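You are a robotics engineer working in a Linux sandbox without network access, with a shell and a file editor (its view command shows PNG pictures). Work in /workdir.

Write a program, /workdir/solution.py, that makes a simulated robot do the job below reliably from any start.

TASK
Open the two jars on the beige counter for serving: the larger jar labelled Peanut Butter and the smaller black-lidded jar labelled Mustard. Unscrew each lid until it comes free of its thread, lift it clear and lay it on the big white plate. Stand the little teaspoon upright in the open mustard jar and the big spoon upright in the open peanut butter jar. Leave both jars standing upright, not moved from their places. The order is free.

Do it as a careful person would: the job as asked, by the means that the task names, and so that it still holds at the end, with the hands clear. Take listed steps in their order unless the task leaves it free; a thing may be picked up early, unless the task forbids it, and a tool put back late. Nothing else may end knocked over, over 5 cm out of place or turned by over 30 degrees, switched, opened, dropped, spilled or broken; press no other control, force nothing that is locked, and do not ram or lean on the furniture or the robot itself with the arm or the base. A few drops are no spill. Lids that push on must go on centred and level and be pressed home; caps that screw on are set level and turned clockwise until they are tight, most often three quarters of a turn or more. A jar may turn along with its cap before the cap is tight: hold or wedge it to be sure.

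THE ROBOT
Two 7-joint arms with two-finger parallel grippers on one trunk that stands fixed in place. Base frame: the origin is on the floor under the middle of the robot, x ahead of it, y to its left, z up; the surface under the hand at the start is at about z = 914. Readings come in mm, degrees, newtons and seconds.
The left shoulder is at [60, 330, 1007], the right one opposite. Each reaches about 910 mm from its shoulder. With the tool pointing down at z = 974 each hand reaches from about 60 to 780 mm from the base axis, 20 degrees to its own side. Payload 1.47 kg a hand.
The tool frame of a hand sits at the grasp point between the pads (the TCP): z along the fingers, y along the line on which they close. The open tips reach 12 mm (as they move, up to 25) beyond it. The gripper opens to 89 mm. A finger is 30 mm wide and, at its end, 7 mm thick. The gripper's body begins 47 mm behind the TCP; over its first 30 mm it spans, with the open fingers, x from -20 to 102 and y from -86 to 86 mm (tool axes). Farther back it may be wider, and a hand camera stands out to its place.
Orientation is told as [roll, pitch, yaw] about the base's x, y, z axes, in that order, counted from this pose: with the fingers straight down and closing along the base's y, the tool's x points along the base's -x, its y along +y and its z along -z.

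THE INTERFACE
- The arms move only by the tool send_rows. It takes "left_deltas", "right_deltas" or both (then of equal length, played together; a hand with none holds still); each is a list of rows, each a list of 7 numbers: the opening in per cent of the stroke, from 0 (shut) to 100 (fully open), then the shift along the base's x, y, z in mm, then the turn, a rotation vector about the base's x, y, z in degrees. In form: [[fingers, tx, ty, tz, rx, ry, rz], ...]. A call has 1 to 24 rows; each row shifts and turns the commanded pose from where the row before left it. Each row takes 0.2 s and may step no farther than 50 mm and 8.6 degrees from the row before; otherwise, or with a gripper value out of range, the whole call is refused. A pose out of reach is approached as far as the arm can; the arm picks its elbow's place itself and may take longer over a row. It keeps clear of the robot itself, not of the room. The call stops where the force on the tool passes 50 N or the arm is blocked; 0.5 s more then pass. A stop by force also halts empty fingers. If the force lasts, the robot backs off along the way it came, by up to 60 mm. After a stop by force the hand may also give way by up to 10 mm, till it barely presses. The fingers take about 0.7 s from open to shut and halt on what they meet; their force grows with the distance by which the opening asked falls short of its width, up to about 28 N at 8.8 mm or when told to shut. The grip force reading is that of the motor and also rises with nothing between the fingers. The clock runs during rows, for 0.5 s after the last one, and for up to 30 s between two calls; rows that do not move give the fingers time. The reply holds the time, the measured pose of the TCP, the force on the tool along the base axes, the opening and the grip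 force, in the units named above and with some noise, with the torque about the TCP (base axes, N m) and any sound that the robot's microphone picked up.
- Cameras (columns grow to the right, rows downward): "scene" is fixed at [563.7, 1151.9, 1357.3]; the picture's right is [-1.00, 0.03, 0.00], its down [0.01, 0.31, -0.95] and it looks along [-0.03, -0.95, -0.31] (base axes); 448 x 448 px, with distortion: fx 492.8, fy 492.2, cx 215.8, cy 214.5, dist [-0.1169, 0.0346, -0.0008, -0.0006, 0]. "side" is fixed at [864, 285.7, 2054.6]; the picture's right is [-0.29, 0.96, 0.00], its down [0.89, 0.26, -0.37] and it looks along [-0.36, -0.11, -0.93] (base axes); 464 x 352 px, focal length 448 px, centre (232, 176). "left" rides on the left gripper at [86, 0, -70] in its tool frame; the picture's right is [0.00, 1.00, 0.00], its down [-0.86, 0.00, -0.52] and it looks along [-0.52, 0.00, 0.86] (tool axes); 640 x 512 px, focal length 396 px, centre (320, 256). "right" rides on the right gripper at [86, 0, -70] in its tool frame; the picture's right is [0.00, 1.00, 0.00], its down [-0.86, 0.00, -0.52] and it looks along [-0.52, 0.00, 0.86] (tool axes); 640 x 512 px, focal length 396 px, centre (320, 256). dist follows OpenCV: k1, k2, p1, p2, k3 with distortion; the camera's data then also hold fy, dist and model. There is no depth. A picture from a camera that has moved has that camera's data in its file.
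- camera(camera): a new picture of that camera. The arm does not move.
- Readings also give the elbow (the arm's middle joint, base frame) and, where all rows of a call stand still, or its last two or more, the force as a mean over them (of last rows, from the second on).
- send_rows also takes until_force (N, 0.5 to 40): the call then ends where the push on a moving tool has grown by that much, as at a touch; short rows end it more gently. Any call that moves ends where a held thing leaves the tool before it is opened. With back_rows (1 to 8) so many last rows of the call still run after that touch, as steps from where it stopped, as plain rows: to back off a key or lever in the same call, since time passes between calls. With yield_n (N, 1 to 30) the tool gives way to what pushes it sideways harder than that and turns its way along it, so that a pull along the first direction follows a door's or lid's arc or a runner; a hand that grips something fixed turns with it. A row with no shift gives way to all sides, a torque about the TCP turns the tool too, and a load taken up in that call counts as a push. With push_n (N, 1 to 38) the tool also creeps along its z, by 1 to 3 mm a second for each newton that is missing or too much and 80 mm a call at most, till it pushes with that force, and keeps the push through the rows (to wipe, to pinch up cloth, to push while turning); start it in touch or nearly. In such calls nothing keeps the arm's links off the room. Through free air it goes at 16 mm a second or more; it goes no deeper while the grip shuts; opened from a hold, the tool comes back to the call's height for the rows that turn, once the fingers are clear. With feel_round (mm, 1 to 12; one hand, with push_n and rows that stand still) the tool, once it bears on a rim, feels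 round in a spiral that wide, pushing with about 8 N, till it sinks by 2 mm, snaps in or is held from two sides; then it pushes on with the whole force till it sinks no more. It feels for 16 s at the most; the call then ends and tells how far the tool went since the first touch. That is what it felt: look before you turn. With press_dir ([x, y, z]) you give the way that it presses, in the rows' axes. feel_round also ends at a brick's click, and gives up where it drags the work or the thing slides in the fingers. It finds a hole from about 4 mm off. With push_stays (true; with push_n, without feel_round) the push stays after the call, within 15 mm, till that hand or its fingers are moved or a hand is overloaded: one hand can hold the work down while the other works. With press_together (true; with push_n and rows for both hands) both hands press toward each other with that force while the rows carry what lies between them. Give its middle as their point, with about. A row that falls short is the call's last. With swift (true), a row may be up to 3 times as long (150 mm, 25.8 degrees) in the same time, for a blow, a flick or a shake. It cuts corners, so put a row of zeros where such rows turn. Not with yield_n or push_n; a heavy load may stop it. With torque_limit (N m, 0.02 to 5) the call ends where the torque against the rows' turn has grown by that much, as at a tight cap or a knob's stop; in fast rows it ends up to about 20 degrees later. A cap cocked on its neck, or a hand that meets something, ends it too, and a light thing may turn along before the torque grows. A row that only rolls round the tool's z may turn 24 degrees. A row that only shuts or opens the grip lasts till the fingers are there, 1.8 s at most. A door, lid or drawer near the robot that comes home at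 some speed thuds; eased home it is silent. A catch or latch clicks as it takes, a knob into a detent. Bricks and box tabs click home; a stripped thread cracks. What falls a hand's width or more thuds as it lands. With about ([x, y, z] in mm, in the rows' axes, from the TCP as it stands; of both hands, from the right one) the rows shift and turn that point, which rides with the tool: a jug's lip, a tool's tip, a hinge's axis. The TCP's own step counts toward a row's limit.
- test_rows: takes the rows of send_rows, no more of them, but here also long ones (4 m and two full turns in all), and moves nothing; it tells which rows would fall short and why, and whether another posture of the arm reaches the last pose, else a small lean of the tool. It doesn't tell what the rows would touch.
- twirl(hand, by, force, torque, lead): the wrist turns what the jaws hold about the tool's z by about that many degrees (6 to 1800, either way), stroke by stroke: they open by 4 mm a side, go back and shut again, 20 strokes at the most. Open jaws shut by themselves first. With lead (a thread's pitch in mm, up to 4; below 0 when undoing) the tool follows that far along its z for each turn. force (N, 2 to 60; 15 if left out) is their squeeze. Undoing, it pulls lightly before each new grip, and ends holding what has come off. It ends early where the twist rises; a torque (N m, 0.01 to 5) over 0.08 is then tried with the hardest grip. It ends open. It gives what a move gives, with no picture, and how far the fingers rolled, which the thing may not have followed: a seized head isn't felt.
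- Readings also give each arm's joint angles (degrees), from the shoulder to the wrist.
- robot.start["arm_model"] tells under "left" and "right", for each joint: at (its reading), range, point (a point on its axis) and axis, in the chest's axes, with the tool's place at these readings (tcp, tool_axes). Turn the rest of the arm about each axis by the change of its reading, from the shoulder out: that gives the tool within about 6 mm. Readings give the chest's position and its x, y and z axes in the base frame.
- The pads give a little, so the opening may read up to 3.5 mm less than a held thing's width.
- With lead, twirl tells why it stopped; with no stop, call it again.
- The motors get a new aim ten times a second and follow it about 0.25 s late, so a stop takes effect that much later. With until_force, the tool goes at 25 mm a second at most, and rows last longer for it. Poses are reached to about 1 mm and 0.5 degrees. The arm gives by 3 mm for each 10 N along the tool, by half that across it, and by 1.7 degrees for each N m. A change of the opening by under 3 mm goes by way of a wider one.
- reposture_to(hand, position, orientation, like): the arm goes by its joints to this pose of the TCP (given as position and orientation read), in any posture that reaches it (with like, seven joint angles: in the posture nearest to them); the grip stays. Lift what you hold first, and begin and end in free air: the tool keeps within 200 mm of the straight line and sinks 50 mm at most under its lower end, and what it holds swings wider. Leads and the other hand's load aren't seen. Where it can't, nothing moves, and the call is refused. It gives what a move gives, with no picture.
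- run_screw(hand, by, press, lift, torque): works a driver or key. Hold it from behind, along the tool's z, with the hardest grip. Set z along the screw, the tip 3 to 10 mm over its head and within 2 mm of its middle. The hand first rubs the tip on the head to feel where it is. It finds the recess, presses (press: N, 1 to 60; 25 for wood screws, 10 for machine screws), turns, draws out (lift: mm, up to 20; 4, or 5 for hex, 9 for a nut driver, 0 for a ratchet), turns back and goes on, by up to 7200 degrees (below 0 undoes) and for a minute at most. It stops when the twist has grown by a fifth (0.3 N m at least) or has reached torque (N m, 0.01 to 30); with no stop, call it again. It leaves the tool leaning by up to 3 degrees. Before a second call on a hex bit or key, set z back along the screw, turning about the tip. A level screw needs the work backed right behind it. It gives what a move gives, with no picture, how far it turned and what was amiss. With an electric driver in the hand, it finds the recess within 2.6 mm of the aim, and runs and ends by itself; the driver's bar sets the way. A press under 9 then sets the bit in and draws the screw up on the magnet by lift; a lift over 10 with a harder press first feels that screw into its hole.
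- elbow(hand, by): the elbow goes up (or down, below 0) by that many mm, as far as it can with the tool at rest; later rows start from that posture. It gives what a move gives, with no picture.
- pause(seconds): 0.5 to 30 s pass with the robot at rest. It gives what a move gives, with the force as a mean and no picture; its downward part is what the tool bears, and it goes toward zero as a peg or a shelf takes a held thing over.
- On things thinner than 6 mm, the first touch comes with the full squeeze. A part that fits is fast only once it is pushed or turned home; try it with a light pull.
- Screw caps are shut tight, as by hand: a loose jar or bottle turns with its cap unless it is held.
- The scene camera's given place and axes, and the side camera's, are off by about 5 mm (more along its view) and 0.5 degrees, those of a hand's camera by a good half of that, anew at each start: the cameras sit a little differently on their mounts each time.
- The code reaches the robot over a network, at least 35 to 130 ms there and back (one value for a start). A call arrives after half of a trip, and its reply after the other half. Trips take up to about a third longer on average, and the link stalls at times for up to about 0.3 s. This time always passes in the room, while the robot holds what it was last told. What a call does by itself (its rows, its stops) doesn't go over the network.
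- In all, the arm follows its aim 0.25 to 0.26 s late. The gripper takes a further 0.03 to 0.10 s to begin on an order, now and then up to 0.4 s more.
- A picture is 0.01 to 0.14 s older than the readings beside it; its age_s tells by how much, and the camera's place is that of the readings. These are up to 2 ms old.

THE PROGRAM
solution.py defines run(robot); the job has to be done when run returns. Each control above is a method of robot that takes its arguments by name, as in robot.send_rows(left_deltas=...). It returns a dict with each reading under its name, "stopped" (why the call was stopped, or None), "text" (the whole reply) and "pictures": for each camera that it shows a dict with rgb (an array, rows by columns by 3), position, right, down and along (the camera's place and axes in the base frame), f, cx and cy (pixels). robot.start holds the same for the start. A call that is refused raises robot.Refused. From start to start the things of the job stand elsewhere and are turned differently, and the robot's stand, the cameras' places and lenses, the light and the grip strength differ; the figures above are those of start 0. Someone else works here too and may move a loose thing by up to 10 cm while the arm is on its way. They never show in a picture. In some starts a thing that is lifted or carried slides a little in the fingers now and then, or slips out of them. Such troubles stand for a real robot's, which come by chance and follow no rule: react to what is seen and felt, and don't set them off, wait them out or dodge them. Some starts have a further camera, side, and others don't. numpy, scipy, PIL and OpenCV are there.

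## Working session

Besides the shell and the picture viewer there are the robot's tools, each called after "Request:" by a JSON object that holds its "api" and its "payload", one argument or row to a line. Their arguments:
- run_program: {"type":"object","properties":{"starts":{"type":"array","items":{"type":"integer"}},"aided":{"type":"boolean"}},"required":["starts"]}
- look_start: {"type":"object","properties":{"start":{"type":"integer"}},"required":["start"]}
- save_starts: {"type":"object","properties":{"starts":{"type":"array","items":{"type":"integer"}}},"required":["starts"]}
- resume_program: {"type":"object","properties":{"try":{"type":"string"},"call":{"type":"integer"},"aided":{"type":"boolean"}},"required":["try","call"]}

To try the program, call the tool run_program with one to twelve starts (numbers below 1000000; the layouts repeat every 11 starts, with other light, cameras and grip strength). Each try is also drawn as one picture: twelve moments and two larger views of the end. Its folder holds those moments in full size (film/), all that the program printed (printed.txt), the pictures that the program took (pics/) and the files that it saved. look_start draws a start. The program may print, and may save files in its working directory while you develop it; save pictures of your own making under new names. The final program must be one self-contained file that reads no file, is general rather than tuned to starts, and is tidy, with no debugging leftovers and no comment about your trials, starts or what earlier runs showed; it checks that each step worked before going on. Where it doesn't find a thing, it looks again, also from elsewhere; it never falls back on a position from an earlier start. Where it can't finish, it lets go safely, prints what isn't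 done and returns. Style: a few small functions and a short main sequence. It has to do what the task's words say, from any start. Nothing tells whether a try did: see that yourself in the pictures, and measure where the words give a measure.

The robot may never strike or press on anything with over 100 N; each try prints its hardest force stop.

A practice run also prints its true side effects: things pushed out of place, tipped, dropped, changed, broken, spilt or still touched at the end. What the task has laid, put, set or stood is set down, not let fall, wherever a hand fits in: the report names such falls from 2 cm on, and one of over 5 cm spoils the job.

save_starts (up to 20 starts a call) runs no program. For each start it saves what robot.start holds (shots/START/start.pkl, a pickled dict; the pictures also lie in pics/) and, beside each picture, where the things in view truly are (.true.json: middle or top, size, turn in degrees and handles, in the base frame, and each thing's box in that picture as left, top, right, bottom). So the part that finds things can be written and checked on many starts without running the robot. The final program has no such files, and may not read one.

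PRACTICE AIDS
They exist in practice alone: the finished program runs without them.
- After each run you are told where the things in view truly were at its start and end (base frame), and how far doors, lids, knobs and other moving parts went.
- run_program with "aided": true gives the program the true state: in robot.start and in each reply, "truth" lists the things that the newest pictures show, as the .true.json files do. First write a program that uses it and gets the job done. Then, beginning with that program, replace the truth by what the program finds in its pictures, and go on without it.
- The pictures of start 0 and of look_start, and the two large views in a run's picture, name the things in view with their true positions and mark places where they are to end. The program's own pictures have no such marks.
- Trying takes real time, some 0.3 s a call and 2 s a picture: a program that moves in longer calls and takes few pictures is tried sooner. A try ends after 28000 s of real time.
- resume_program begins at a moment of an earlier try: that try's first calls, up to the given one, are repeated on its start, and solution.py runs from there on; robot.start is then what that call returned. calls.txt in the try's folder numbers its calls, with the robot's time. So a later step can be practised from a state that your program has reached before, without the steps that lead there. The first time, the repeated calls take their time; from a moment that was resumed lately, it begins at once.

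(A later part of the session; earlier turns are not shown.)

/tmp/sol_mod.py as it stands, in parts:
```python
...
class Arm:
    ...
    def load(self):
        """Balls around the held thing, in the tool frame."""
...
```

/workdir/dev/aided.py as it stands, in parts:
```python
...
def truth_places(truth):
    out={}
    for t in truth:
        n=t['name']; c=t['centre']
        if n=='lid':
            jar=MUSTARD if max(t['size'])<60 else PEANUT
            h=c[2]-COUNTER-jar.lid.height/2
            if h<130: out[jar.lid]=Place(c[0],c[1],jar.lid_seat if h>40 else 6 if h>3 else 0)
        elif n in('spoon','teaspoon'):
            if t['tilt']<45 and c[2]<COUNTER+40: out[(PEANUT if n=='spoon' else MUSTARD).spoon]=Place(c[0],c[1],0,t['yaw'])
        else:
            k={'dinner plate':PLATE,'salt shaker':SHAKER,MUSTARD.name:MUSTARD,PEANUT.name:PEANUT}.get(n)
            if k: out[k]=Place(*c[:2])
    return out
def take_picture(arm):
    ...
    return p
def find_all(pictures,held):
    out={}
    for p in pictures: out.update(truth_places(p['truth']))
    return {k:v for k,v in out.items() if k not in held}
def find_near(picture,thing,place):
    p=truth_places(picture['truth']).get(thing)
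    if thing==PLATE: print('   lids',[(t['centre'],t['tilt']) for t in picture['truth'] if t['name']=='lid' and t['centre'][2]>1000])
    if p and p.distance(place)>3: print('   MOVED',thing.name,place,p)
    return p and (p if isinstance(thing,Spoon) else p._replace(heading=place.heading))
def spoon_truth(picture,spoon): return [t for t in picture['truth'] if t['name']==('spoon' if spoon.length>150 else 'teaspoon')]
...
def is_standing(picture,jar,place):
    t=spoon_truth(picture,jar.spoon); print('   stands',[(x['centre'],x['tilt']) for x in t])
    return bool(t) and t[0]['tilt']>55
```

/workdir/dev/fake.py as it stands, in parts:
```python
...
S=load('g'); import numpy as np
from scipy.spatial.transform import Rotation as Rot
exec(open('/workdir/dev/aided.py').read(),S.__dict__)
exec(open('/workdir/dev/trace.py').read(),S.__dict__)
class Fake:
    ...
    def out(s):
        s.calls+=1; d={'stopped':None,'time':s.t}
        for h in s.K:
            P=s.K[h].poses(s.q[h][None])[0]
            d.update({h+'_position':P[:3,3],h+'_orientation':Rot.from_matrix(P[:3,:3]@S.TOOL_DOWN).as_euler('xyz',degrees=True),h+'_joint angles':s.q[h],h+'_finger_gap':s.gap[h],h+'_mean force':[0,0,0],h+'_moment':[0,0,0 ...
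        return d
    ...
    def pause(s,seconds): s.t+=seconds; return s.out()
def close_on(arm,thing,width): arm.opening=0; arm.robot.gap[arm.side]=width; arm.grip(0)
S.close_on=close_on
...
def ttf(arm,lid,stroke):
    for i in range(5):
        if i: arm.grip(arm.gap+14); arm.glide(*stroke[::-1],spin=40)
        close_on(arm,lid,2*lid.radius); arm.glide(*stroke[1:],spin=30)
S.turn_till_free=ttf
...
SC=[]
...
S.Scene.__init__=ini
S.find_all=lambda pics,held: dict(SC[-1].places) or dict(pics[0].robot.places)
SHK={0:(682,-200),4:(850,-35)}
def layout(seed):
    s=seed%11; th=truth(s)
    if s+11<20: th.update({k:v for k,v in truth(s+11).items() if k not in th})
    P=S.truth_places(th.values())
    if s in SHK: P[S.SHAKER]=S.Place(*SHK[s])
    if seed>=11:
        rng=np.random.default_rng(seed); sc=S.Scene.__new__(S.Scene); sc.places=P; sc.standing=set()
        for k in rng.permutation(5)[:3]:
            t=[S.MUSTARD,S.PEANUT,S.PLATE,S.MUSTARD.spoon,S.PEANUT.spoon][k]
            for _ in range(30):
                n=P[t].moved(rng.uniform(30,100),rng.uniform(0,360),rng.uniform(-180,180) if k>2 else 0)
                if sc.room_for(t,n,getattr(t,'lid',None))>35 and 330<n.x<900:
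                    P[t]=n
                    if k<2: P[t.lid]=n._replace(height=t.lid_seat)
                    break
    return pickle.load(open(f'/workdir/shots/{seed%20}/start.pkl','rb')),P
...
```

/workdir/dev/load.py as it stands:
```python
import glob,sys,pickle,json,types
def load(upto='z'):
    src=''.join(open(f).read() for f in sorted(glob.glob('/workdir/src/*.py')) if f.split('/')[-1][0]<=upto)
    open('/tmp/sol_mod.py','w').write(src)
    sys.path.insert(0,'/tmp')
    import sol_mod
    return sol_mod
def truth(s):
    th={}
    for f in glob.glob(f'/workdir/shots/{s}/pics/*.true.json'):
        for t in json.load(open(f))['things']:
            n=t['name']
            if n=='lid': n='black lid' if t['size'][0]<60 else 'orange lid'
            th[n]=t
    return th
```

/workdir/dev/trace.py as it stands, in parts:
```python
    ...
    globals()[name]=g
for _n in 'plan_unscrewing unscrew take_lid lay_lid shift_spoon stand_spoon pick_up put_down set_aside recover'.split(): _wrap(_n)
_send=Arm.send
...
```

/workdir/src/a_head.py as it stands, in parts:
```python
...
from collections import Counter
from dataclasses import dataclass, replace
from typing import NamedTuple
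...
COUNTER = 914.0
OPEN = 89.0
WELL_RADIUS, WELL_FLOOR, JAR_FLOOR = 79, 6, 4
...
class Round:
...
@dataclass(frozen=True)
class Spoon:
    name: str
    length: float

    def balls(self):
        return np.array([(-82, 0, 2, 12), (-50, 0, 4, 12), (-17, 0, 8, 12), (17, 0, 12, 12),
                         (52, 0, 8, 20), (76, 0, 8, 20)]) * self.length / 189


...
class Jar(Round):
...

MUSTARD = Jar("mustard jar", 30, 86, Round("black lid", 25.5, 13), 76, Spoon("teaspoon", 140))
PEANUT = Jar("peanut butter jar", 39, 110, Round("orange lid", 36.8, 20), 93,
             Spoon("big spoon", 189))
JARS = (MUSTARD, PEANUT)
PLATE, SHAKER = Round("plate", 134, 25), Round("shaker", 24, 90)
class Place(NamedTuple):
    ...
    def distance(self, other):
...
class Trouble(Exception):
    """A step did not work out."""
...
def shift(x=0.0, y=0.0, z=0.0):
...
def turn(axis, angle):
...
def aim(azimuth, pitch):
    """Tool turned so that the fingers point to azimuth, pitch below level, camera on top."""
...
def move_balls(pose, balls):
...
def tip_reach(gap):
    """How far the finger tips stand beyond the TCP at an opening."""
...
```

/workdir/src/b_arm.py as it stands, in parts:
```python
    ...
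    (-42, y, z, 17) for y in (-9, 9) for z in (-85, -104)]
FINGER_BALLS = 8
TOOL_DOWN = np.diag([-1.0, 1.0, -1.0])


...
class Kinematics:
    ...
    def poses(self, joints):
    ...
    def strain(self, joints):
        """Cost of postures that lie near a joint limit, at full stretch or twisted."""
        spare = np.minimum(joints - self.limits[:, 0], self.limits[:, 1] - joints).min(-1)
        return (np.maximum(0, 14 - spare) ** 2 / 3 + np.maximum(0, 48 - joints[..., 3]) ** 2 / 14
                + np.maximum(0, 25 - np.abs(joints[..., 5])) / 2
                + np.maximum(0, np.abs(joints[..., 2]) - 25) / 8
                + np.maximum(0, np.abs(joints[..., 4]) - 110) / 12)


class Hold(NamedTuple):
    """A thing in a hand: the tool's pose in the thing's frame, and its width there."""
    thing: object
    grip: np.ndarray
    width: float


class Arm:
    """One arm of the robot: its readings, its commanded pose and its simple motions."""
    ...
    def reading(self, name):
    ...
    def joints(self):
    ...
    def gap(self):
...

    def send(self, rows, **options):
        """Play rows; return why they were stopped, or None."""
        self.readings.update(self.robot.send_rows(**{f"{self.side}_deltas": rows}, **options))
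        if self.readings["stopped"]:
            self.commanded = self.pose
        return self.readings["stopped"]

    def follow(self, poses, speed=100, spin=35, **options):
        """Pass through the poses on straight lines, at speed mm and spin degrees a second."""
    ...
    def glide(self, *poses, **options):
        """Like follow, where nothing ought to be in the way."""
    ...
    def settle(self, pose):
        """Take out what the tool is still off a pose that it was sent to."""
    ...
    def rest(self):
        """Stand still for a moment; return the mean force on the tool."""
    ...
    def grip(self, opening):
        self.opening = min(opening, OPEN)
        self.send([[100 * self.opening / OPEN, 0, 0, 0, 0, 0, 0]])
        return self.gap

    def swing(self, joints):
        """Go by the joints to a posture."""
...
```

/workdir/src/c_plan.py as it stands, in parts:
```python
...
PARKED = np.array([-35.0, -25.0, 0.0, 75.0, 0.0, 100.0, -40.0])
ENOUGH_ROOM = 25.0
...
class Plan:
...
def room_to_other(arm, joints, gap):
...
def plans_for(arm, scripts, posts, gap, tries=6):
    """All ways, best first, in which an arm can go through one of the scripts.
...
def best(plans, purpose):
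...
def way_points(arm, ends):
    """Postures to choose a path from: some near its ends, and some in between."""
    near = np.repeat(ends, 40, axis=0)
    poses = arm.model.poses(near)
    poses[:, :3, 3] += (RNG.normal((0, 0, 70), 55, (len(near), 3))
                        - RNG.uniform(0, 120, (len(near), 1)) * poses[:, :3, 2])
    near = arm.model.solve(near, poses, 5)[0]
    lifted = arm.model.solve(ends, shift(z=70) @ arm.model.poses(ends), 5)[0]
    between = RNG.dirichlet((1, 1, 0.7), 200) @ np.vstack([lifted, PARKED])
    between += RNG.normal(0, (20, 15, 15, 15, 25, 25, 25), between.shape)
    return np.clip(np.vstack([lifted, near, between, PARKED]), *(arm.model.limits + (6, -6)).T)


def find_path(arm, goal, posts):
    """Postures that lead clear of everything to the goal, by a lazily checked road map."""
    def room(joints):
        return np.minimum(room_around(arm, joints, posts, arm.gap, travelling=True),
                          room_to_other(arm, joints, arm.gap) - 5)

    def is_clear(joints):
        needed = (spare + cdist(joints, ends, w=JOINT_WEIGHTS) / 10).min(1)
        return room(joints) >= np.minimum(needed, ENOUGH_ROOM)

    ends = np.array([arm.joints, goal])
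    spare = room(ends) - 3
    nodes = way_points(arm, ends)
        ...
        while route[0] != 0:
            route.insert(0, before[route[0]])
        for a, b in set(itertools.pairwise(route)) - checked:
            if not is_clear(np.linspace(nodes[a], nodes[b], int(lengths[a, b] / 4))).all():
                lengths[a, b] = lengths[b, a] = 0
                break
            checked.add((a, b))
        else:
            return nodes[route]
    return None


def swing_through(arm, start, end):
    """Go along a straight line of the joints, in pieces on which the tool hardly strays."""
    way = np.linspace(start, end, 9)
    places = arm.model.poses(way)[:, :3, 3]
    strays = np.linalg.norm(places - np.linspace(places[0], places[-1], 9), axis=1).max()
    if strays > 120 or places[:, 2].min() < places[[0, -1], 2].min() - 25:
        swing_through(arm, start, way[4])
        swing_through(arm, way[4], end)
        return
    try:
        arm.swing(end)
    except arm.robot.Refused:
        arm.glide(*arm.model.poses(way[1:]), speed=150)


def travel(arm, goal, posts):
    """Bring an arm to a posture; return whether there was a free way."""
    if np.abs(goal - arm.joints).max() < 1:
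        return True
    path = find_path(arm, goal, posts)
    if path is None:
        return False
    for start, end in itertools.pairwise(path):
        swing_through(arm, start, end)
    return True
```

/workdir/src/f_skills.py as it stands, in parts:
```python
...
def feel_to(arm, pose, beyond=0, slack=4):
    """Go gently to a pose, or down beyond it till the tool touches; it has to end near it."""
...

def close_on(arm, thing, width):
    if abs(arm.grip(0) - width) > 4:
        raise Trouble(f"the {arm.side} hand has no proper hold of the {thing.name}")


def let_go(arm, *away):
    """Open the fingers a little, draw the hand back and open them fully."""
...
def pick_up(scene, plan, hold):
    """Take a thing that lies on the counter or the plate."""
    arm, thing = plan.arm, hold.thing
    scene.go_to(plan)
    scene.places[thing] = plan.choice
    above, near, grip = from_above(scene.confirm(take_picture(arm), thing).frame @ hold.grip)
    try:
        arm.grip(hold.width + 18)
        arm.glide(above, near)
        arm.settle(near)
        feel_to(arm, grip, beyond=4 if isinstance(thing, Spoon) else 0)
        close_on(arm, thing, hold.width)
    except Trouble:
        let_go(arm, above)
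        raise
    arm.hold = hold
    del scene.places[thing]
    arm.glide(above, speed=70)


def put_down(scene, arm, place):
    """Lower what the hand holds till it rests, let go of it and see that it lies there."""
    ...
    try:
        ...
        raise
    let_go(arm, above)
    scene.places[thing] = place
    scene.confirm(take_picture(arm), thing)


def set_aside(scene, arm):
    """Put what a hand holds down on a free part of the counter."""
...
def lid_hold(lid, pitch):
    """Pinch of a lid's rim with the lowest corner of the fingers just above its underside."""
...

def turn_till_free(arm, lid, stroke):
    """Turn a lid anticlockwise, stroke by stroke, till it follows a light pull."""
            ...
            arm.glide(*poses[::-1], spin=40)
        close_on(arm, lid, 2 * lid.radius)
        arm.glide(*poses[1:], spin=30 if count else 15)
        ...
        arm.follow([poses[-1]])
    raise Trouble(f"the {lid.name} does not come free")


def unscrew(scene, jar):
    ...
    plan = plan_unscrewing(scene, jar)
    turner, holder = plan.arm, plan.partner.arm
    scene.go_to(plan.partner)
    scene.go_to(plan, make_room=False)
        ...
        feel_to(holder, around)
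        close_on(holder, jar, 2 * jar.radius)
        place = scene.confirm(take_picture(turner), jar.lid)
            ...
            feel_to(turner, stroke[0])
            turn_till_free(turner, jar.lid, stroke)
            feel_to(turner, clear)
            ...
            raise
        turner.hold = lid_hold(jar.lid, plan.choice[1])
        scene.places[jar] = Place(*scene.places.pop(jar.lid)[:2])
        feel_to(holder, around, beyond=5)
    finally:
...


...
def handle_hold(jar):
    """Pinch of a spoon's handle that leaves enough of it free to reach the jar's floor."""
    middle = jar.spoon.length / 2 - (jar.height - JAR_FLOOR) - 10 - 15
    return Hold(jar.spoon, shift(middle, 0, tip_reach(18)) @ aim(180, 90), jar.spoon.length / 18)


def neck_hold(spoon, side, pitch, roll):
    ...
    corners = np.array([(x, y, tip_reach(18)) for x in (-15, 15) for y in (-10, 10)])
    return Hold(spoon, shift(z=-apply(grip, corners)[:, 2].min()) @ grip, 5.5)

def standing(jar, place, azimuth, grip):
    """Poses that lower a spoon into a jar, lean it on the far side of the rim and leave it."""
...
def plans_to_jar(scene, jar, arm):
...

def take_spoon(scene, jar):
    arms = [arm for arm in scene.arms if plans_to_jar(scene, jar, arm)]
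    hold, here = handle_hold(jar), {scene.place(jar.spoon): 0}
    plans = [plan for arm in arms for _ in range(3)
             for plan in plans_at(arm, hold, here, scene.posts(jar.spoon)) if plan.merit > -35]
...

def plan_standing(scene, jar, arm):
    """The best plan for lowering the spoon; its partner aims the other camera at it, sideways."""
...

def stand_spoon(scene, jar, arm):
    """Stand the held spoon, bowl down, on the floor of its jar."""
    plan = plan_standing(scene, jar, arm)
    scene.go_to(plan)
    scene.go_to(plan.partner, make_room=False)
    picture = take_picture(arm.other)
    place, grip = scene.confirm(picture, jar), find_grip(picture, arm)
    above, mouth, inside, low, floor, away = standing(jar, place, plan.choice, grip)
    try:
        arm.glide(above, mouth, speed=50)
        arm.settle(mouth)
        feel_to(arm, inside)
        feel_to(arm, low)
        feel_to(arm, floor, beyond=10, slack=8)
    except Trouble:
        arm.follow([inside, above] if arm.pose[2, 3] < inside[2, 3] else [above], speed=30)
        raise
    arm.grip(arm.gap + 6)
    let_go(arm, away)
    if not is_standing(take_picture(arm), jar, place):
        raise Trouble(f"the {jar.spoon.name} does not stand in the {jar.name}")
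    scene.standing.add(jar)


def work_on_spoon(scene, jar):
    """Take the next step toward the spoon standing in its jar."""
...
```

View /tmp/m.png

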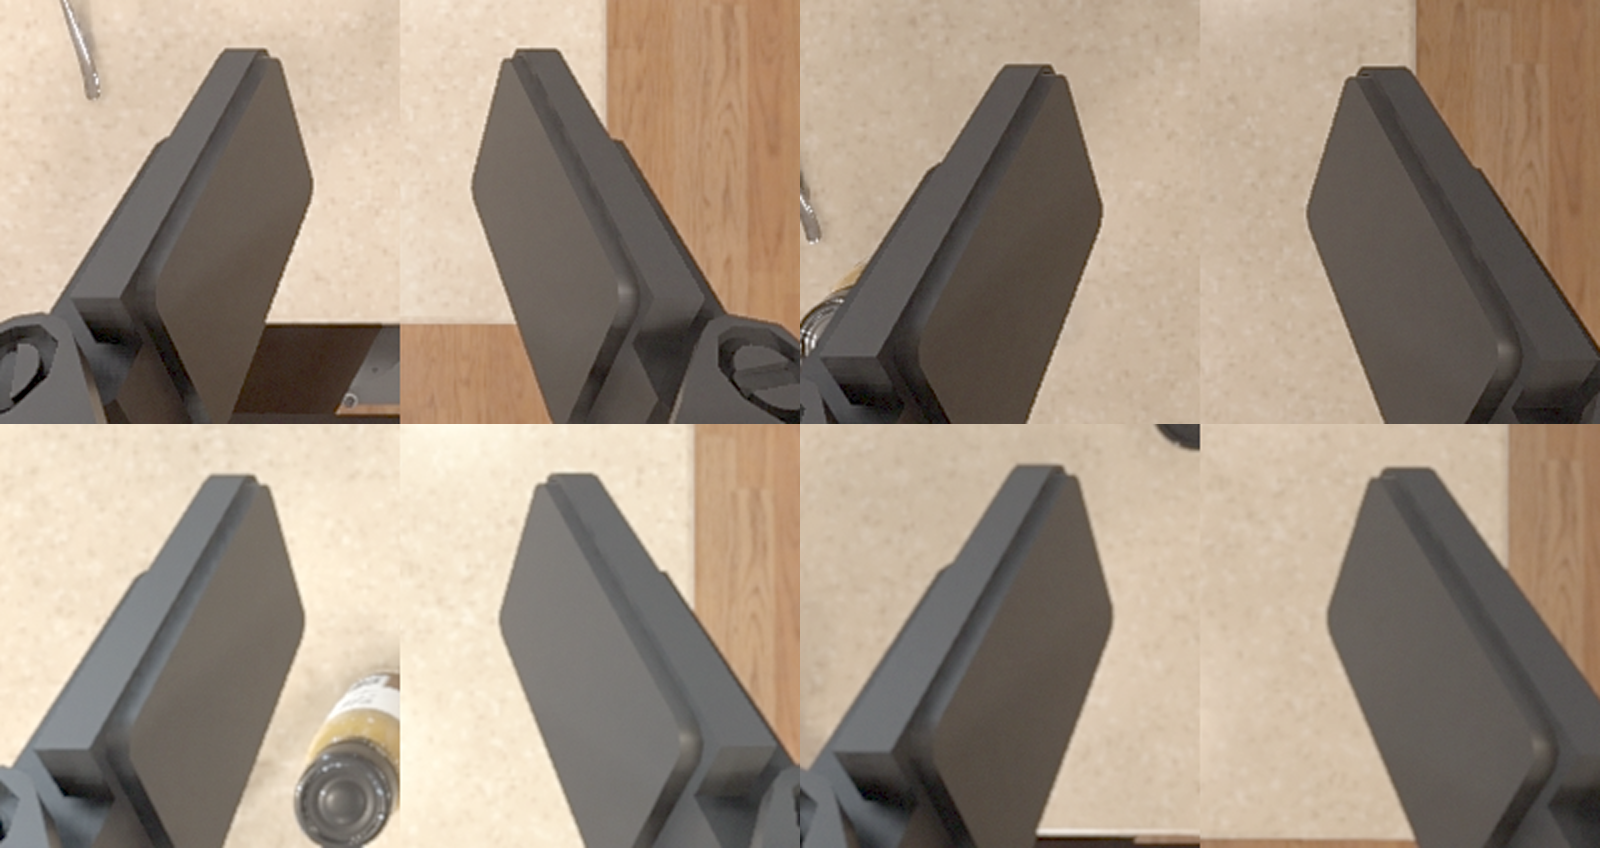

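```bash
cd /workdir; cat dev/e4.py; for s in 0 2 9; do cat runs/023_start$s/printed.txt | cut -c1-260; done; python - <<'E'
import json,glob
print({(json.load(open(f)).get('f'),json.load(open(f)).get('cx'),'dist' in json.load(open(f))) for f in glob.glob('/workdir/shots/*/pics/000_[lr]*t.json')})
E
grep -h "pick_up\|shift_spoon" runs/021_*/printed.txt runs/017_*/printed.txt | cut -c1-200
```

```text
def run(robot):
    scene=Scene(robot); scene.survey()
    def hold_of(sp,middle,beta):
        g=aim(180,90+beta)@shift(z=-tip_reach(18))
        low=apply(g,np.array([(x,0,tip_reach(18)) for x in(-15,15)]))[:,2].min()
        return Hold(sp,shift(middle,0,-low)@g,8)
    for sp,name,h,w in ((MUSTARD.spoon,'teaspoon',hold_of(MUSTARD.spoon,-34,0),8.6),(PEANUT.spoon,'spoon',hold_of(PEANUT.spoon,5,0),0)):
        pl=[p for arm in scene.arms for p in plans_at(arm,h,{scene.place(sp):0},scene.posts(sp))]
        if not pl: print('no plan',name); continue
        plan=best(pl,'x'); arm=plan.arm; scene.go_to(plan)
        def tr():
            o=robot.camera(camera=arm.side); t=[t for t in o['truth'] if t['name']==name]; return t[0] if t else None
        def inhand():
            t=[t for t in arm.readings['truth'] if t['name']==name]
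            if not t: return '?'
            t=t[0]; P=np.linalg.inv(arm.pose@np.linalg.inv(h.grip))
            return '%.0f,%.0f,%.0f/%d/%.0f/%.1f'%(*(apply(P,np.array([t['centre']]))[0]-(0,0,.05*sp.length)),t['tilt'],(t['yaw']+math.degrees(math.atan2(P[1,0],P[0,0]))+180)%360-180,arm.gap)
        for rep in range(2):
            t=tr()
            if t is None: print('lost'); break
            pl=Place(*t['centre'][:2],0,t['yaw']); g=pl.frame@h.grip
            if pl.distance(scene.place(sp))>5: print('MOVED',scene.place(sp),pl)
            arm.opening=26; arm.follow([shift(z=40)@g,shift(z=6)@g]); arm.follow([shift(z=-4)@g],speed=20,until_force=3)
            if w:
                arm.grip(w+4); arm.grip(w-2.2)
            else: arm.grip(0)
            ff=[arm.reading('finger_force')]; arm.rest(); ff.append(arm.reading('finger_force'))
            out=[]
            for P in [shift(z=100)@g]+[shift(-60,0,160)@g@turn('y',0),shift(-20,30,120)@g]*5:
                s=arm.follow([P],speed=60); out.append(inhand())
                if s: break
            ff.append(arm.reading('finger_force'))
            print(name,'from',t['tilt'],'ff',np.round(ff),*[o for i,o in enumerate(out) if i in(0,len(out)-1) or o.split('/')[1:3]!=out[i-1].split('/')[1:3] or max(abs(float(a)-float(b)) for a,b in zip(o.split('/')[0].split(','),out[i-1].split('/')[0].split(',')))>1],flush=True)
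            arm.follow([shift(z=25)@g]); arm.follow([shift(z=-2)@g],speed=20,until_force=3); arm.grip(30); arm.follow([shift(z=90)@g]); arm.grip(OPEN)
teaspoon from 0 ff [7. 8. 8.] 0,-0,-1/1/0/8.7 0,-0,-0/1/-0/8.7 0,0,-0/1/0/8.7 0,-0,-1/1/-0/8.7 1,0,0/1/0/8.7 -0,-0,-0/1/-0/8.7 1,0,-1/1/0/8.7 1,-1,-1/2/-0/8.7 1,0,-1/2/0/8.7 -0,-0,-1/2/-0/8.7
teaspoon from 5 ff [7. 7. 7.] -1,-1,0/5/0/9.0 -1,-1,-1/5/0/9.0
spoon from 0 ff [28. 28. 28.] -0,0,-1/1/-0/7.5 0,1,-1/1/0/7.5 1,0,-1/1/0/7.5
spoon from 0 ff [28. 28. 28.] -0,-0,-1/1/0/7.4 0,0,-0/1/-0/7.4 -0,0,-1/1/0/7.4 -0,-0,-1/1/-0/7.4 0,-0,-1/1/0/7.4 -0,-1,-0/0/0/7.4 0,0,-1/0/0/7.4
teaspoon from 0 ff [7. 8. 7.] 0,-1,-0/2/-0/9.2 0,0,-0/2/-0/9.2
teaspoon from 5 ff [6. 6. 6.] -1,-0,-1/5/-0/8.6 -1,-0,-0/5/-0/8.6
spoon from 0 ff [28. 28. 28.] 1,0,-1/1/0/7.6 1,-0,-1/0/-0/7.6 1,0,-1/1/0/7.6 0,0,-1/1/-0/7.6 1,0,-0/1/0/7.6 1,-0,-0/1/-0/7.6 1,1,-1/1/0/7.6 0,1,-1/1/0/7.6
spoon from 0 ff [28. 28. 28.] 1,-1,-1/0/-1/7.5 1,1,-0/1/-1/7.5 1,-1,-1/1/-1/7.5 0,0,-1/1/-1/7.5
teaspoon from 0 ff [7. 7. 6.] -1,-0,-0/1/-0/8.8 -1,0,0/1/0/8.8 -1,-0,-1/1/-0/8.8 -1,-0,-0/1/0/8.8
teaspoon from 0 ff [7. 7. 7.] 1,-0,-1/1/-1/8.6 0,-0,-2/2/-1/8.6 1,-0,-2/2/-1/8.6
spoon from 0 ff [28. 28. 28.] -1,0,-1/1/-0/7.4 0,0,-1/1/-0/7.4
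spoon from 0 ff [28. 28. 28.] -0,0,-1/0/-0/7.9 -0,0,-1/0/-0/7.9
{(395.9, 320.0, False)}
[220] pick_up <right [732.0, -381.0, 0.0, 168.0] merit -8.6><right [630.0, -360.0, 0.0, 168.0] merit -5.8> hold teaspoon ->  cpu 0.2 
[231] shift_spoon mustard jar ->  cpu 1.8 
[244] pick_up <right [630.0, -360.0, 0.0, 168.0] merit -1.1> hold teaspoon ->  cpu 0.2 
[287] pick_up <left [640.0, 327.0, 0.0, 54.0] merit -5.7> hold big spoon ->  cpu 0.2 
[236] pick_up <right [565.0, -275.0, 0.0, 46.0] merit -2.7> hold teaspoon ->  cpu 0.2 
[283] pick_up  <left [801.0, 497.0, 0.0, -90.0] merit -19.1><left [695.0, 480.0, 0.0, -45.0] merit -10.3> hold big spoon !! Trouble('the left hand has no proper hold of the big spoon')
[283] shift_spoon  peanut butter jar  !! Trouble('the left hand has no proper hold of the big spoon')
[318] pick_up <left [703.0, 510.0, 0.0, -79.0] merit -9.1><left [630.0, 480.0, 0.0, -79.0] merit -5.2> hold big spoon ->  cpu 0.1 
[328] shift_spoon peanut butter jar ->  cpu 0.9 
[342] pick_up <left [629.0, 481.0, 0.0, -78.0] merit -0.8> hold big spoon ->  cpu 0.1 
[328] pick_up <right [419.0, -318.0, 0.0, 35.0] merit -2.8> hold teaspoon ->  cpu 0.1 
[380] pick_up <left [517.0, 549.0, 0.0, 10.0] merit -5.8> hold big spoon ->  cpu 0.2 
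[244] pick_up <left [573.0, -97.0, 0.0, 12.0] merit -3.1> hold teaspoon ->  cpu 0.3 
[290] pick_up <left [521.0, 456.0, 0.0, -90.0] merit -1.7> hold big spoon ->  cpu 0.7 
[253] pick_up <right [618.0, -211.0, 0.0, 37.0] merit -14.3> hold teaspoon ->  cpu 0.2 
[352] pick_up <left [772.0, 266.0, 0.0, -168.0] merit -12.2><left [630.0, 420.0, 0.0, -168.0] merit -9.1> hold big spoon ->  cpu 0.1 
[363] shift_spoon peanut butter jar ->  cpu 0.9 
[377] pick_up <left [631.0, 420.0, 0.0, -168.0] merit -1.1> hold big spoon ->  cpu 0.2 
[232] pick_up <right [572.0, -247.0, 0.0, -25.0] merit -3.9> hold teaspoon ->  cpu 0.7 
[273] pick_up <left [788.0, 434.0, 0.0, 14.0] merit -14.6><left [695.0, 420.0, 0.0, 59.0] merit -8.8> hold big spoon ->  cpu 0.1 
[284] shift_spoon peanut butter jar ->  cpu 1.0 
[300] pick_up <left [695.0, 420.0, 0.0, 59.0] merit -3.1> hold big spoon ->  cpu 0.1 
[228] pick_up <right [630.0, -485.0, 0.0, 171.0] merit -1.3> hold teaspoon ->  cpu 0.2 
[270] pick_up <left [536.0, 195.0, 0.0, 104.0] merit -1.6> hold big spoon ->  cpu 0.2 
```

```bash
cd /workdir; cp -r src src_v1; python - <<'E'
import re
def sub(f,a,b,n=1):
    s=open(f).read(); assert s.count(a)>=1,(f,a); open(f,'w').write(s.replace(a,b) if n==0 else s.replace(a,b,n))
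B='src/b_arm.py'
sub(B,'''        """Cost of postures that lie near a joint limit, at full stretch or twisted."""''','''        """Cost of postures that lie near a joint limit, at full stretch, folded or twisted."""''')
sub(B,'''                + np.maximum(0, 25 - np.abs(joints[..., 5])) / 2
''','''                + np.maximum(0, joints[..., 3] - FOLDED + 5) / 2
                + np.maximum(0, 25 - np.abs(joints[..., 5])) / 2
''')
sub(B,'FINGER_BALLS = 8\n','FINGER_BALLS = 8\nFOLDED = 130\n')
sub(B,'''    """A thing in a hand: the tool's pose in the thing's frame, and its width there."""
    thing: object
    grip: np.ndarray
    width: float
''','''    """A thing in a hand: the tool's pose in its frame, its width there and the opening to ask."""
    thing: object
    grip: np.ndarray
    width: float
    opening: float = 0.0
''')
sub(B,'''    def send(self, rows''','''    def feels(self, hold):
        """Whether the fingers press on something as wide as the thing of a hold."""
        return abs(self.gap - hold.width) < 4 and self.reading("finger_force") > 2.5

    def send(self, rows''')
sub(B,'''        self.send([[100 * self.opening / OPEN, 0, 0, 0, 0, 0, 0]])
        return self.gap
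''','''        self.send([[100 * self.opening / OPEN, 0, 0, 0, 0, 0, 0]])
''')
C='src/c_plan.py'
sub(C,'''    return np.clip(np.vstack([lifted, near, between, PARKED]), *(arm.model.limits + (6, -6)).T)
''','''    joints = np.clip(np.vstack([lifted, near, between, PARKED]), *(arm.model.limits + (6, -6)).T)
    return joints[joints[:, 3] < FOLDED]
''')
sub(C,'''def find_path(arm, goal, posts):
    """Postures that lead clear of everything to the goal, by a lazily checked road map."""
''','''def find_path(arm, goal, posts, space):
    """Postures that lead clear of everything to the goal, by a lazily checked road map.

    The tool stays in a box that is spanned by the points of space and the ends of the path.
    """
''')
sub(C,'''        return room(joints) >= np.minimum(needed, ENOUGH_ROOM)

    ends = np.array([arm.joints, goal])
''','''        tool = arm.model.poses(joints)[:, :3, 3]
        inside = ((tool > box.min(0) - 20) & (tool < box.max(0) + 20)).all(1)
        return inside & (room(joints) >= np.minimum(needed, ENOUGH_ROOM))

    ends = np.array([arm.joints, goal])
    box = np.vstack([space, arm.model.poses(ends)[:, :3, 3]])
''')
sub(C,'''            return nodes[route]
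    return None
''','''            return list(nodes[route])
    return []
''')
sub(C,'''    try:
        arm.swing(end)
    except arm.robot.Refused:
        arm.glide(*arm.model.poses(way[1:]), speed=150)
''','''    if end[3] < FOLDED:
        with suppress(arm.robot.Refused):
            arm.swing(end)
            return
    arm.glide(*arm.model.poses(way[1:]), speed=150)
''')
sub(C,'''    """Bring an arm to a posture; return whether there was a free way."""
    if np.abs(goal - arm.joints).max() < 1:
        return True
    path = find_path(arm, goal, posts)
    if path is None:
        return False
    for start, end in itertools.pairwise(path):
        swing_through(arm, start, end)
    return True
''','''    """Bring an arm to a posture, a load low over the counter; return whether there was a way."""
    if np.abs(goal - arm.joints).max() < 1:
        return True
    path = (arm.hold and find_path(arm, goal, posts, OVER_THE_COUNTER)
            or find_path(arm, goal, posts, ANYWHERE))
    for start, end in itertools.pairwise(path):
        swing_through(arm, start, end)
    return bool(path)
''')
sub(C,'RNG = ','''OVER_THE_COUNTER = ((480, -520, COUNTER), (900, 520, COUNTER + 260))
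ANYWHERE = ((-2000, -2000, 0), (2000, 2000, 2000))
RNG = ''')
sub('src/a_head.py','from dataclasses','from contextlib import suppress\nfrom dataclasses')
E
cat > src/e_scene.py <<'E'
# ---------------------------------------------------------------- the scene

CAMERA = shift(86, 0, -70) @ turn("y", -31.2)
FIRST_LOOK = ((730, 420), (730, -420), (450, 420), (450, -420), (450, 0), (730, 0))
SECOND_LOOK = ((800, 210), (800, -210), (760, 620), (760, -620),
               (520, 620), (520, -620), (520, 210), (520, -210))


class Scene:
    """The arms and what is known of the things on the counter."""

    def __init__(self, robot):
        readings = dict(robot.start)
        self.arms = left, right = Arm(robot, "left", readings), Arm(robot, "right", readings)
        left.other, right.other = right, left
        self.places = {}
        self.laid, self.standing = set(), set()
        self.in_doubt = True

    def place(self, thing):
        if thing not in self.places:
            raise Trouble(f"the {thing.name} is not to be seen")
        return self.places[thing]

    def hand_with(self, thing):
        return next((arm for arm in self.arms if arm.hold and arm.hold.thing == thing), None)

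    def is_shut(self, jar):
        return jar.lid in self.places and self.places[jar.lid].height == jar.lid_seat

    def on_plate(self, lid):
        return (lid in self.laid and lid in self.places and PLATE in self.places
                and self.places[lid].distance(self.places[PLATE]) + lid.radius < WELL_RADIUS + 15)

    def posts(self, *but):
        """Upright cylinders (x, y, radius, top) around all things but the named ones."""
        posts = []
        for thing, place in self.places.items():
            if thing in but:
                continue
            if isinstance(thing, Spoon):
                posts += [(x, y, radius, place.height + 16)
                          for x, y, _, radius in move_balls(place.frame, thing.balls())]
            elif thing in JARS and not (thing.spoon in self.places or self.hand_with(thing.spoon)):
                posts.append((*place[:2], thing.spoon.length / 3, thing.spoon.length + 8))
            else:
                posts.append((*place[:2], thing.radius, place.height + thing.height))
        return np.reshape(posts, (-1, 4))

    def room_for(self, thing, place, *but):
        """How far a thing would be from its nearest neighbour if it were put at a place."""
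        balls, posts = move_balls(place.frame, thing.balls()), self.posts(thing, *but)
        return (cdist(balls[:, :2], posts[:, :2]) - posts[:, 2] - balls[:, 3:]).min(initial=np.inf)

    def park(self, arm):
        if not travel(arm, PARKED, self.posts()):
            travel(arm.other, PARKED, self.posts())
            if not travel(arm, PARKED, self.posts()):
                raise Trouble(f"the {arm.side} arm cannot get out of the way")

    def go_to(self, plan, make_room=True):
        """Bring an arm to the start of its plan, after the other has got out of the way."""
        arm = plan.arm
        in_the_way = make_room and room_to_other(arm, plan.joints, OPEN).min() < 60
        if in_the_way or not travel(arm, plan.joints[0], self.posts()):
            if make_room:
                self.park(arm.other)
            if not travel(arm, plan.joints[0], self.posts()):
                raise Trouble(f"there is no free way for the {arm.side} arm")

    def look_down(self, x, y, distance):
        """Take a picture of a spot from above, with the near hand unless that one is full."""
        views = {(azimuth, slant): shift(x, y, COUNTER) @ aim(azimuth, 90 - slant) @ shift(z=-distance)
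                 for azimuth in range(-60, 61, 20) for slant in (0, 12, 24, 36)}
        plans = []
        for arm in self.arms:
            cost = abs(y - arm.model.shoulder[1]) / 100 + 15 * bool(arm.hold)
            scripts = [(view, cost + abs(view[0]) / 10 + view[1] / 3, [pose @ np.linalg.inv(CAMERA)])
                       for view, pose in views.items()]
            plans += plans_for(arm, scripts, self.posts(), OPEN)
        plan = best(plans, "look at the counter")
        self.go_to(plan)
        return take_picture(plan.arm)

    def survey(self):
        """Look over the counter and find everything anew; for what is missing, look again."""
        loose = [thing for jar in JARS for thing in (jar.lid, jar.spoon) if not self.hand_with(thing)]
        pictures = []
        for spots in (FIRST_LOOK, SECOND_LOOK):
            pictures += [self.look_down(*spot, 480) for spot in spots]
            found = find_all(pictures, loose)
            self.places = {thing: place for thing, place in self.places.items() if thing not in loose}
            self.places.update(found)
            self.standing = {jar.spoon for jar in JARS if jar in self.places
                             and jar.spoon in loose and jar.spoon not in found
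                             and (jar.spoon in self.standing or any(
                                 is_standing(picture, jar, self.places[jar]) for picture in pictures))}
            if {*loose, *JARS, PLATE} <= {*self.places, *self.standing}:
                return

    def confirm(self, picture, thing):
        """Measure a thing's place once more; it has to be about where it was taken to be."""
        place = find_near(picture, thing, self.place(thing))
        if place is None:
            raise Trouble(f"the {thing.name} is not where it was taken to be")
        self.places[thing] = place
        return place


E
python - <<'E'
def sub(f,a,b,n=1):
    s=open(f).read(); assert s.count(a)>=1,(f,a); open(f,'w').write(s.replace(a,b) if n==0 else s.replace(a,b,n))
F='/workdir/src/f_skills.py'
sub(F,'''def close_on(arm, thing, width):
    if abs(arm.grip(0) - width) > 4:
        raise Trouble(f"the {arm.side} hand has no proper hold of the {thing.name}")
''','''def close_on(arm, hold):
    if hold.opening:
        arm.grip(hold.width + 4)
    arm.grip(hold.opening)
    if not arm.feels(hold):
        raise Trouble(f"the {arm.side} hand has no proper hold of the {hold.thing.name}")
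''')
sub(F,'close_on(arm, thing, hold.width)','close_on(arm, hold)')
sub(F,'''    arm.hold = hold
    del scene.places[thing]
''','''    arm.hold = hold
    del scene.places[thing]
    scene.laid.discard(thing)
''')
sub(F,'''    scene.places[thing] = place
    scene.confirm(''','''    scene.places[thing] = place
    scene.laid.add(thing)
    scene.confirm(''')
sub(F,'def turn_till_free(arm, lid, stroke):','def turn_till_free(arm, hold, stroke):')
sub(F,'close_on(arm, lid, 2 * lid.radius)','close_on(arm, hold)')
sub(F,'raise Trouble(f"the {lid.name} does not come free")','raise Trouble(f"the {hold.thing.name} does not come free")')
sub(F,'close_on(holder, jar, 2 * jar.radius)','close_on(holder, Hold(jar, None, 2 * jar.radius))')
sub(F,'''    turner, holder = plan.arm, plan.partner.arm
''','''    turner, holder, hold = plan.arm, plan.partner.arm, lid_hold(jar.lid, plan.choice[1])
''')
sub(F,'turn_till_free(turner, jar.lid, stroke)','turn_till_free(turner, hold, stroke)')
sub(F,'turner.hold = lid_hold(jar.lid, plan.choice[1])','turner.hold = hold')
sub(F,'feel_to(holder, around, beyond=5)','holder.follow([shift(z=-5) @ around], speed=20, until_force=3)')
sub(F,'''    """Pinch of a spoon's handle that leaves enough of it free to reach the jar's floor."""
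    middle = jar.spoon.length / 2 - (jar.height - JAR_FLOOR) - 10 - 15
    return Hold(jar.spoon, shift(middle, 0, tip_reach(18)) @ aim(180, 90), jar.spoon.length / 18)
''','''    """Light pinch of a spoon's handle that leaves enough of it free to reach the jar's floor."""
    middle = jar.spoon.length / 2 - (jar.height - JAR_FLOOR) - 8 - 15
    grip = shift(middle, 0, tip_reach(18)) @ aim(180, 90)
    return Hold(jar.spoon, grip, jar.spoon.width, jar.spoon.opening)
''')
sub(F,'@ grip, 5.5)','@ grip, 0.66 * spoon.width)')
s=open(F).read()
a=s.index('def plan_standing'); b=s.index('def work_on_spoon')
s=s[:a]+'''def stand_spoon(scene, jar, arm):
    """Stand the held spoon, bowl down, on the floor of its jar."""
    plan = best(plans_to_jar(scene, jar, arm), f"reach the {jar.name}")
    scene.go_to(plan)
    above, mouth, inside, low, floor, away = plan.poses
    try:
        arm.glide(above, mouth, speed=50)
        arm.settle(mouth)
        feel_to(arm, inside)
        feel_to(arm, low)
        feel_to(arm, floor, beyond=10, slack=8)
    except Trouble:
        arm.follow([inside, above] if arm.pose[2, 3] < inside[2, 3] else [above], speed=30)
        if arm.feels(arm.hold):
            set_aside(scene, arm)
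        raise
    arm.grip(arm.gap + 6)
    let_go(arm, away)
    if not is_standing(take_picture(arm), jar, scene.place(jar)):
        raise Trouble(f"the {jar.spoon.name} does not stand in the {jar.name}")
    scene.standing.add(jar.spoon)


'''+s[b:]
open(F,'w').write(s)
sub(F,'''def take_spoon(scene, jar):
''','''def take_spoon(scene, jar):
    """See that a jar stands ready, and take its spoon with an arm that reaches both."""
    scene.confirm(scene.look_down(*scene.place(jar)[:2], 320), jar)
''')
A='/workdir/src/a_head.py'
sub(A,'''class Spoon:
    name: str
    length: float
''','''class Spoon:
    """A spoon with the width of its handle and the opening at which that is held."""
    name: str
    length: float
    width: float
    opening: float
''')
sub(A,'''MUSTARD = Jar("mustard jar", 30, 86, Round("black lid", 25.5, 13), 76, Spoon("teaspoon", 140))''','''MUSTARD = Jar("mustard jar", 30, 86, Round("black lid", 25.5, 13), 76,
              Spoon("teaspoon", 140, 8.6, 6.4))''')
sub(A,'Spoon("big spoon", 189)','Spoon("big spoon", 189, 11, 0)')
E
cat > src/g_main.py <<'E'
# ---------------------------------------------------------------- the job

def take_stock(scene):
    """Find out what the hands still hold, open the empty ones and look everything over."""
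    for arm in scene.arms:
        arm.rest()
        if not (arm.hold and arm.feels(arm.hold)):
            arm.hold = None
            arm.grip(OPEN)
    scene.survey()
    scene.in_doubt = False


def attempt(scene, step, *arguments):
    """Do a step; return what went wrong, if anything."""
    try:
        step(scene, *arguments)
    except (Trouble, scene.arms[0].robot.Refused) as trouble:
        print(f"Trouble: {trouble}")
        scene.in_doubt = True
        return str(trouble)
    return None


def pursue(scene, work, jar, is_done):
    """Work on a part of the job till it is done or the same trouble has come too often."""
    troubles = Counter()
    for _ in range(30):
        if not scene.in_doubt and is_done():
            return
        trouble = attempt(scene, take_stock) if scene.in_doubt else attempt(scene, work, jar)
        troubles[trouble] += 1
        if trouble and troubles[trouble] > 3:
            break
    for arm in scene.arms:
        if arm.hold:
            attempt(scene, set_aside, arm)


def not_done(scene):
    return ([f"the {jar.lid.name} does not lie on the plate"
             for jar in JARS if not scene.on_plate(jar.lid)]
            + [f"the {jar.spoon.name} does not stand in the {jar.name}"
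               for jar in JARS if jar.spoon not in scene.standing])


def run(robot):
    scene = Scene(robot)
    for _ in range(2):
        for jar in JARS:
            pursue(scene, work_on_lid, jar, lambda: scene.on_plate(jar.lid))
        for jar in JARS:
            pursue(scene, work_on_spoon, jar, lambda: jar.spoon in scene.standing or scene.is_shut(jar))
        attempt(scene, take_stock)
        if not not_done(scene):
            break
    for arm in scene.arms:
        attempt(scene, Scene.park, arm)
    print("Not done: " + "; ".join(not_done(scene)) if not_done(scene) else "The job is done.")
E
python - <<'E'
def sub(f,a,b,n=1):
    s=open(f).read(); assert s.count(a)>=1,(f,a); open(f,'w').write(s.replace(a,b) if n==0 else s.replace(a,b,n))
A='/workdir/dev/aided.py'
sub(A,"if t['tilt']<45 and c[2]<COUNTER+40","if abs(t['tilt']-90)>45 and COUNTER<c[2]<COUNTER+40")
sub(A,'''def find_all(pictures,held):''','''def find_all(pictures,loose):''')
sub(A,"if k not in held}","if k in loose or k in (*JARS,PLATE,SHAKER)}")
sub(A,"    return p and (p if","    if p and p.distance(place)>15: return None\n    return p and (p if")
sub(A,"return bool(t) and t[0]['tilt']>55","return bool(t) and abs(t[0]['tilt']-90)<35")
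sub('/workdir/dev/trace.py',"set_aside recover","set_aside take_stock")
K='/workdir/dev/fake.py'
sub(K,"def close_on(arm,thing,width): arm.opening=0; arm.robot.gap[arm.side]=width; arm.grip(0)","def close_on(arm,hold): arm.opening=0; arm.robot.gap[arm.side]=hold.width; arm.grip(0)")
sub(K,"close_on(arm,lid,2*lid.radius)","close_on(arm,lid)")
sub(K,"h+'_moment':","h+'_finger_force':20,h+'_moment':")
sub(K,"S.find_all=lambda pics,held: dict(SC[-1].places) or dict(pics[0].robot.places)","""_sv=S.Scene.survey
def sv(self): self.old=dict(self.places); _sv(self)
S.Scene.survey=sv
S.find_all=lambda pics,loose: SC[-1].old or dict(pics[0].robot.places)""")
sub(K,"sc.standing=set()","sc.standing=set(); sc.arms=()")
E
(python dev/fake.py 0 1 2 3 4 5 > /tmp/f1.txt 2>&1 &) ; python dev/fake.py 6 7 8 9 10 > /tmp/f2.txt 2>&1; sleep 20; cat /tmp/f1.txt /tmp/f2.txt
```

```text
seed 0 lids [True, True] spoons 2 time 240 calls 144 cpu 21 armroom -65 limit 31 ['grip:326', 'let_go:702', 'stand_spoon:981', 'work_on_spoon:993'] aside 0 shift 0 {}
seed 1 lids [True, True] spoons 2 time 256 calls 158 cpu 22 armroom 13 limit 31  aside 0 shift 1 {}
seed 2 lids [True, True] spoons 2 time 235 calls 143 cpu 20 armroom 15 limit 13  aside 0 shift 0 {}
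seed 3 lids [True, True] spoons 2 time 239 calls 147 cpu 19 armroom 8 limit 12  aside 0 shift 0 {}
seed 4 lids [True, True] spoons 2 time 238 calls 144 cpu 19 armroom 8 limit 32  aside 0 shift 0 {}
seed 5 lids [True, True] spoons 2 time 264 calls 163 cpu 34 armroom 14 limit 22  aside 0 shift 1 {}
seed 6 lids [True, True] spoons 2 time 242 calls 148 cpu 22 armroom 15 limit 12  aside 0 shift 0 {}
seed 7 lids [True, True] spoons 2 time 266 calls 158 cpu 33 armroom -20 limit 32 ['swing_through:534', 'travel:546', 'go_to:617', 'unscrew:834'] aside 0 shift 1 {}
seed 8 lids [True, True] spoons 2 time 238 calls 142 cpu 24 armroom 13 limit 13  aside 0 shift 0 {}
seed 9 lids [True, True] spoons 2 time 245 calls 150 cpu 31 armroom 13 limit 16  aside 0 shift 0 {}
seed 10 lids [True, True] spoons 2 time 255 calls 160 cpu 23 armroom 12 limit 23  aside 0 shift 1 {}
```

```bash
cd /workdir; python - <<'E'
s=open('/workdir/dev/trace.py').read()
s+='''_st=swing_through
def swing_through(arm,a,b):
    _st(arm,a,b)
    if b[3]>=FOLDED: print('   folded',arm.side,a.round(),b.round(),'off',(arm.joints-b).round())
'''
open('/workdir/dev/trace.py','w').write(s)
E
python dev/fake.py 0 7 -v | cut -c1-220
```

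```text
seed 0 lids [True, True] spoons 2 time 240 calls 144 cpu 21 armroom -65 limit 31 ['grip:326', 'let_go:702', 'stand_spoon:981', 'work_on_spoon:993'] aside 0 shift 0 {}
{'peanut butter jar': [521.0, 149.0, 0.0, 0.0], 'plate': [736.0, 91.0, 0.0, 0.0], 'mustard jar': [407.0, -148.0, 0.0, 0.0], 'teaspoon': [487.0, -46.0, 0.0, 21.0], 'big spoon': [629.0, 481.0, 0.0, 67.0], 'black lid': [407
[16] take_stock  ->  cpu 1.3 
[16] plan_unscrewing mustard jar -> <left [330, 60] merit -28.5><right [150, 16] merit -17.3> cpu 5.2 
[73] unscrew mustard jar ->  cpu 6.0 
[81] put_down left [765.0, 128.0, 6.0, 0.0] ->  cpu 0.1 z 1038.5 gap 89.0
[81] lay_lid left ->  cpu 0.4 z 1038.5 gap 89.0
[81] plan_unscrewing peanut butter jar -> <left [15, 105] merit -19.8><right [10, 10] merit -12.0> cpu 5.1 
[141] unscrew peanut butter jar ->  cpu 7.1 
[158] put_down left [701.0, 83.0, 6.0, 210.0] ->  cpu 0.1 z 1032.2 gap 89.0
[158] lay_lid left ->  cpu 2.0 z 1032.2 gap 89.0
[172] pick_up <left [487.0, -46.0, 0.0, 21.0] merit -6.0> hold teaspoon ->  cpu 0.2 
[191] stand_spoon mustard jar left ->  cpu 0.5 z 1055.7 gap 89.0
[204] pick_up <left [629.0, 481.0, 0.0, 67.0] merit -2.8> hold big spoon ->  cpu 0.2 
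[222] stand_spoon peanut butter jar left ->  cpu 0.4 z 1079.2 gap 89.0
[236] take_stock  ->  cpu 1.1 
The job is done.
seed 7 lids [True, True] spoons 2 time 268 calls 154 cpu 24 armroom -20 limit 32 ['swing_through:534', 'travel:546', 'go_to:617', 'unscrew:834'] aside 0 shift 1 {}
{'peanut butter jar': [399.0, 120.0, 0.0, 0.0], 'plate': [759.0, 125.0, 0.0, 0.0], 'mustard jar': [385.0, -58.0, 0.0, 0.0], 'teaspoon': [572.0, -247.0, 0.0, -25.0], 'big spoon': [788.0, 434.0, 0.0, 14.0], 'black lid': [3
[16] take_stock  ->  cpu 1.3 
[16] plan_unscrewing mustard jar -> <left [300, 60] merit -31.1><right [120, 16] merit -16.0> cpu 5.3 
[70] unscrew mustard jar ->  cpu 6.1 
[79] put_down left [786.0, 164.0, 6.0, 345.0] ->  cpu 0.1 z 1038.5 gap 89.0
[79] lay_lid left ->  cpu 0.3 z 1038.5 gap 89.0
[79] plan_unscrewing peanut butter jar -> <left [0, 105] merit -19.4><right [350, 10] merit -11.9> cpu 5.7 
[140] unscrew peanut butter jar ->  cpu 6.8 
[156] put_down left [724.0, 116.0, 6.0, 210.0] ->  cpu 0.1 z 1032.2 gap 89.0
[156] lay_lid left ->  cpu 2.9 z 1032.2 gap 89.0
[172] pick_up <right [572.0, -247.0, 0.0, -25.0] merit -3.2> hold teaspoon ->  cpu 0.2 
[188] stand_spoon mustard jar right ->  cpu 0.5 z 1055.7 gap 89.0
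[203] pick_up <left [788.0, 434.0, 0.0, 14.0] merit -13.6><left [695.0, 420.0, 0.0, -31.0] merit -8.4> hold big spoon ->  cpu 0.2 
[211] put_down left [695.0, 420.0, 0.0, -31.0] ->  cpu 0.1 z 1033.2 gap 89.0
[211] shift_spoon peanut butter jar ->  cpu 1.6 
[224] pick_up <left [695.0, 420.0, 0.0, -31.0] merit -1.4> hold big spoon ->  cpu 0.2 
[245] stand_spoon peanut butter jar left ->  cpu 0.5 z 1079.2 gap 89.0
[265] take_stock  ->  cpu 1.4 
The job is done.
```

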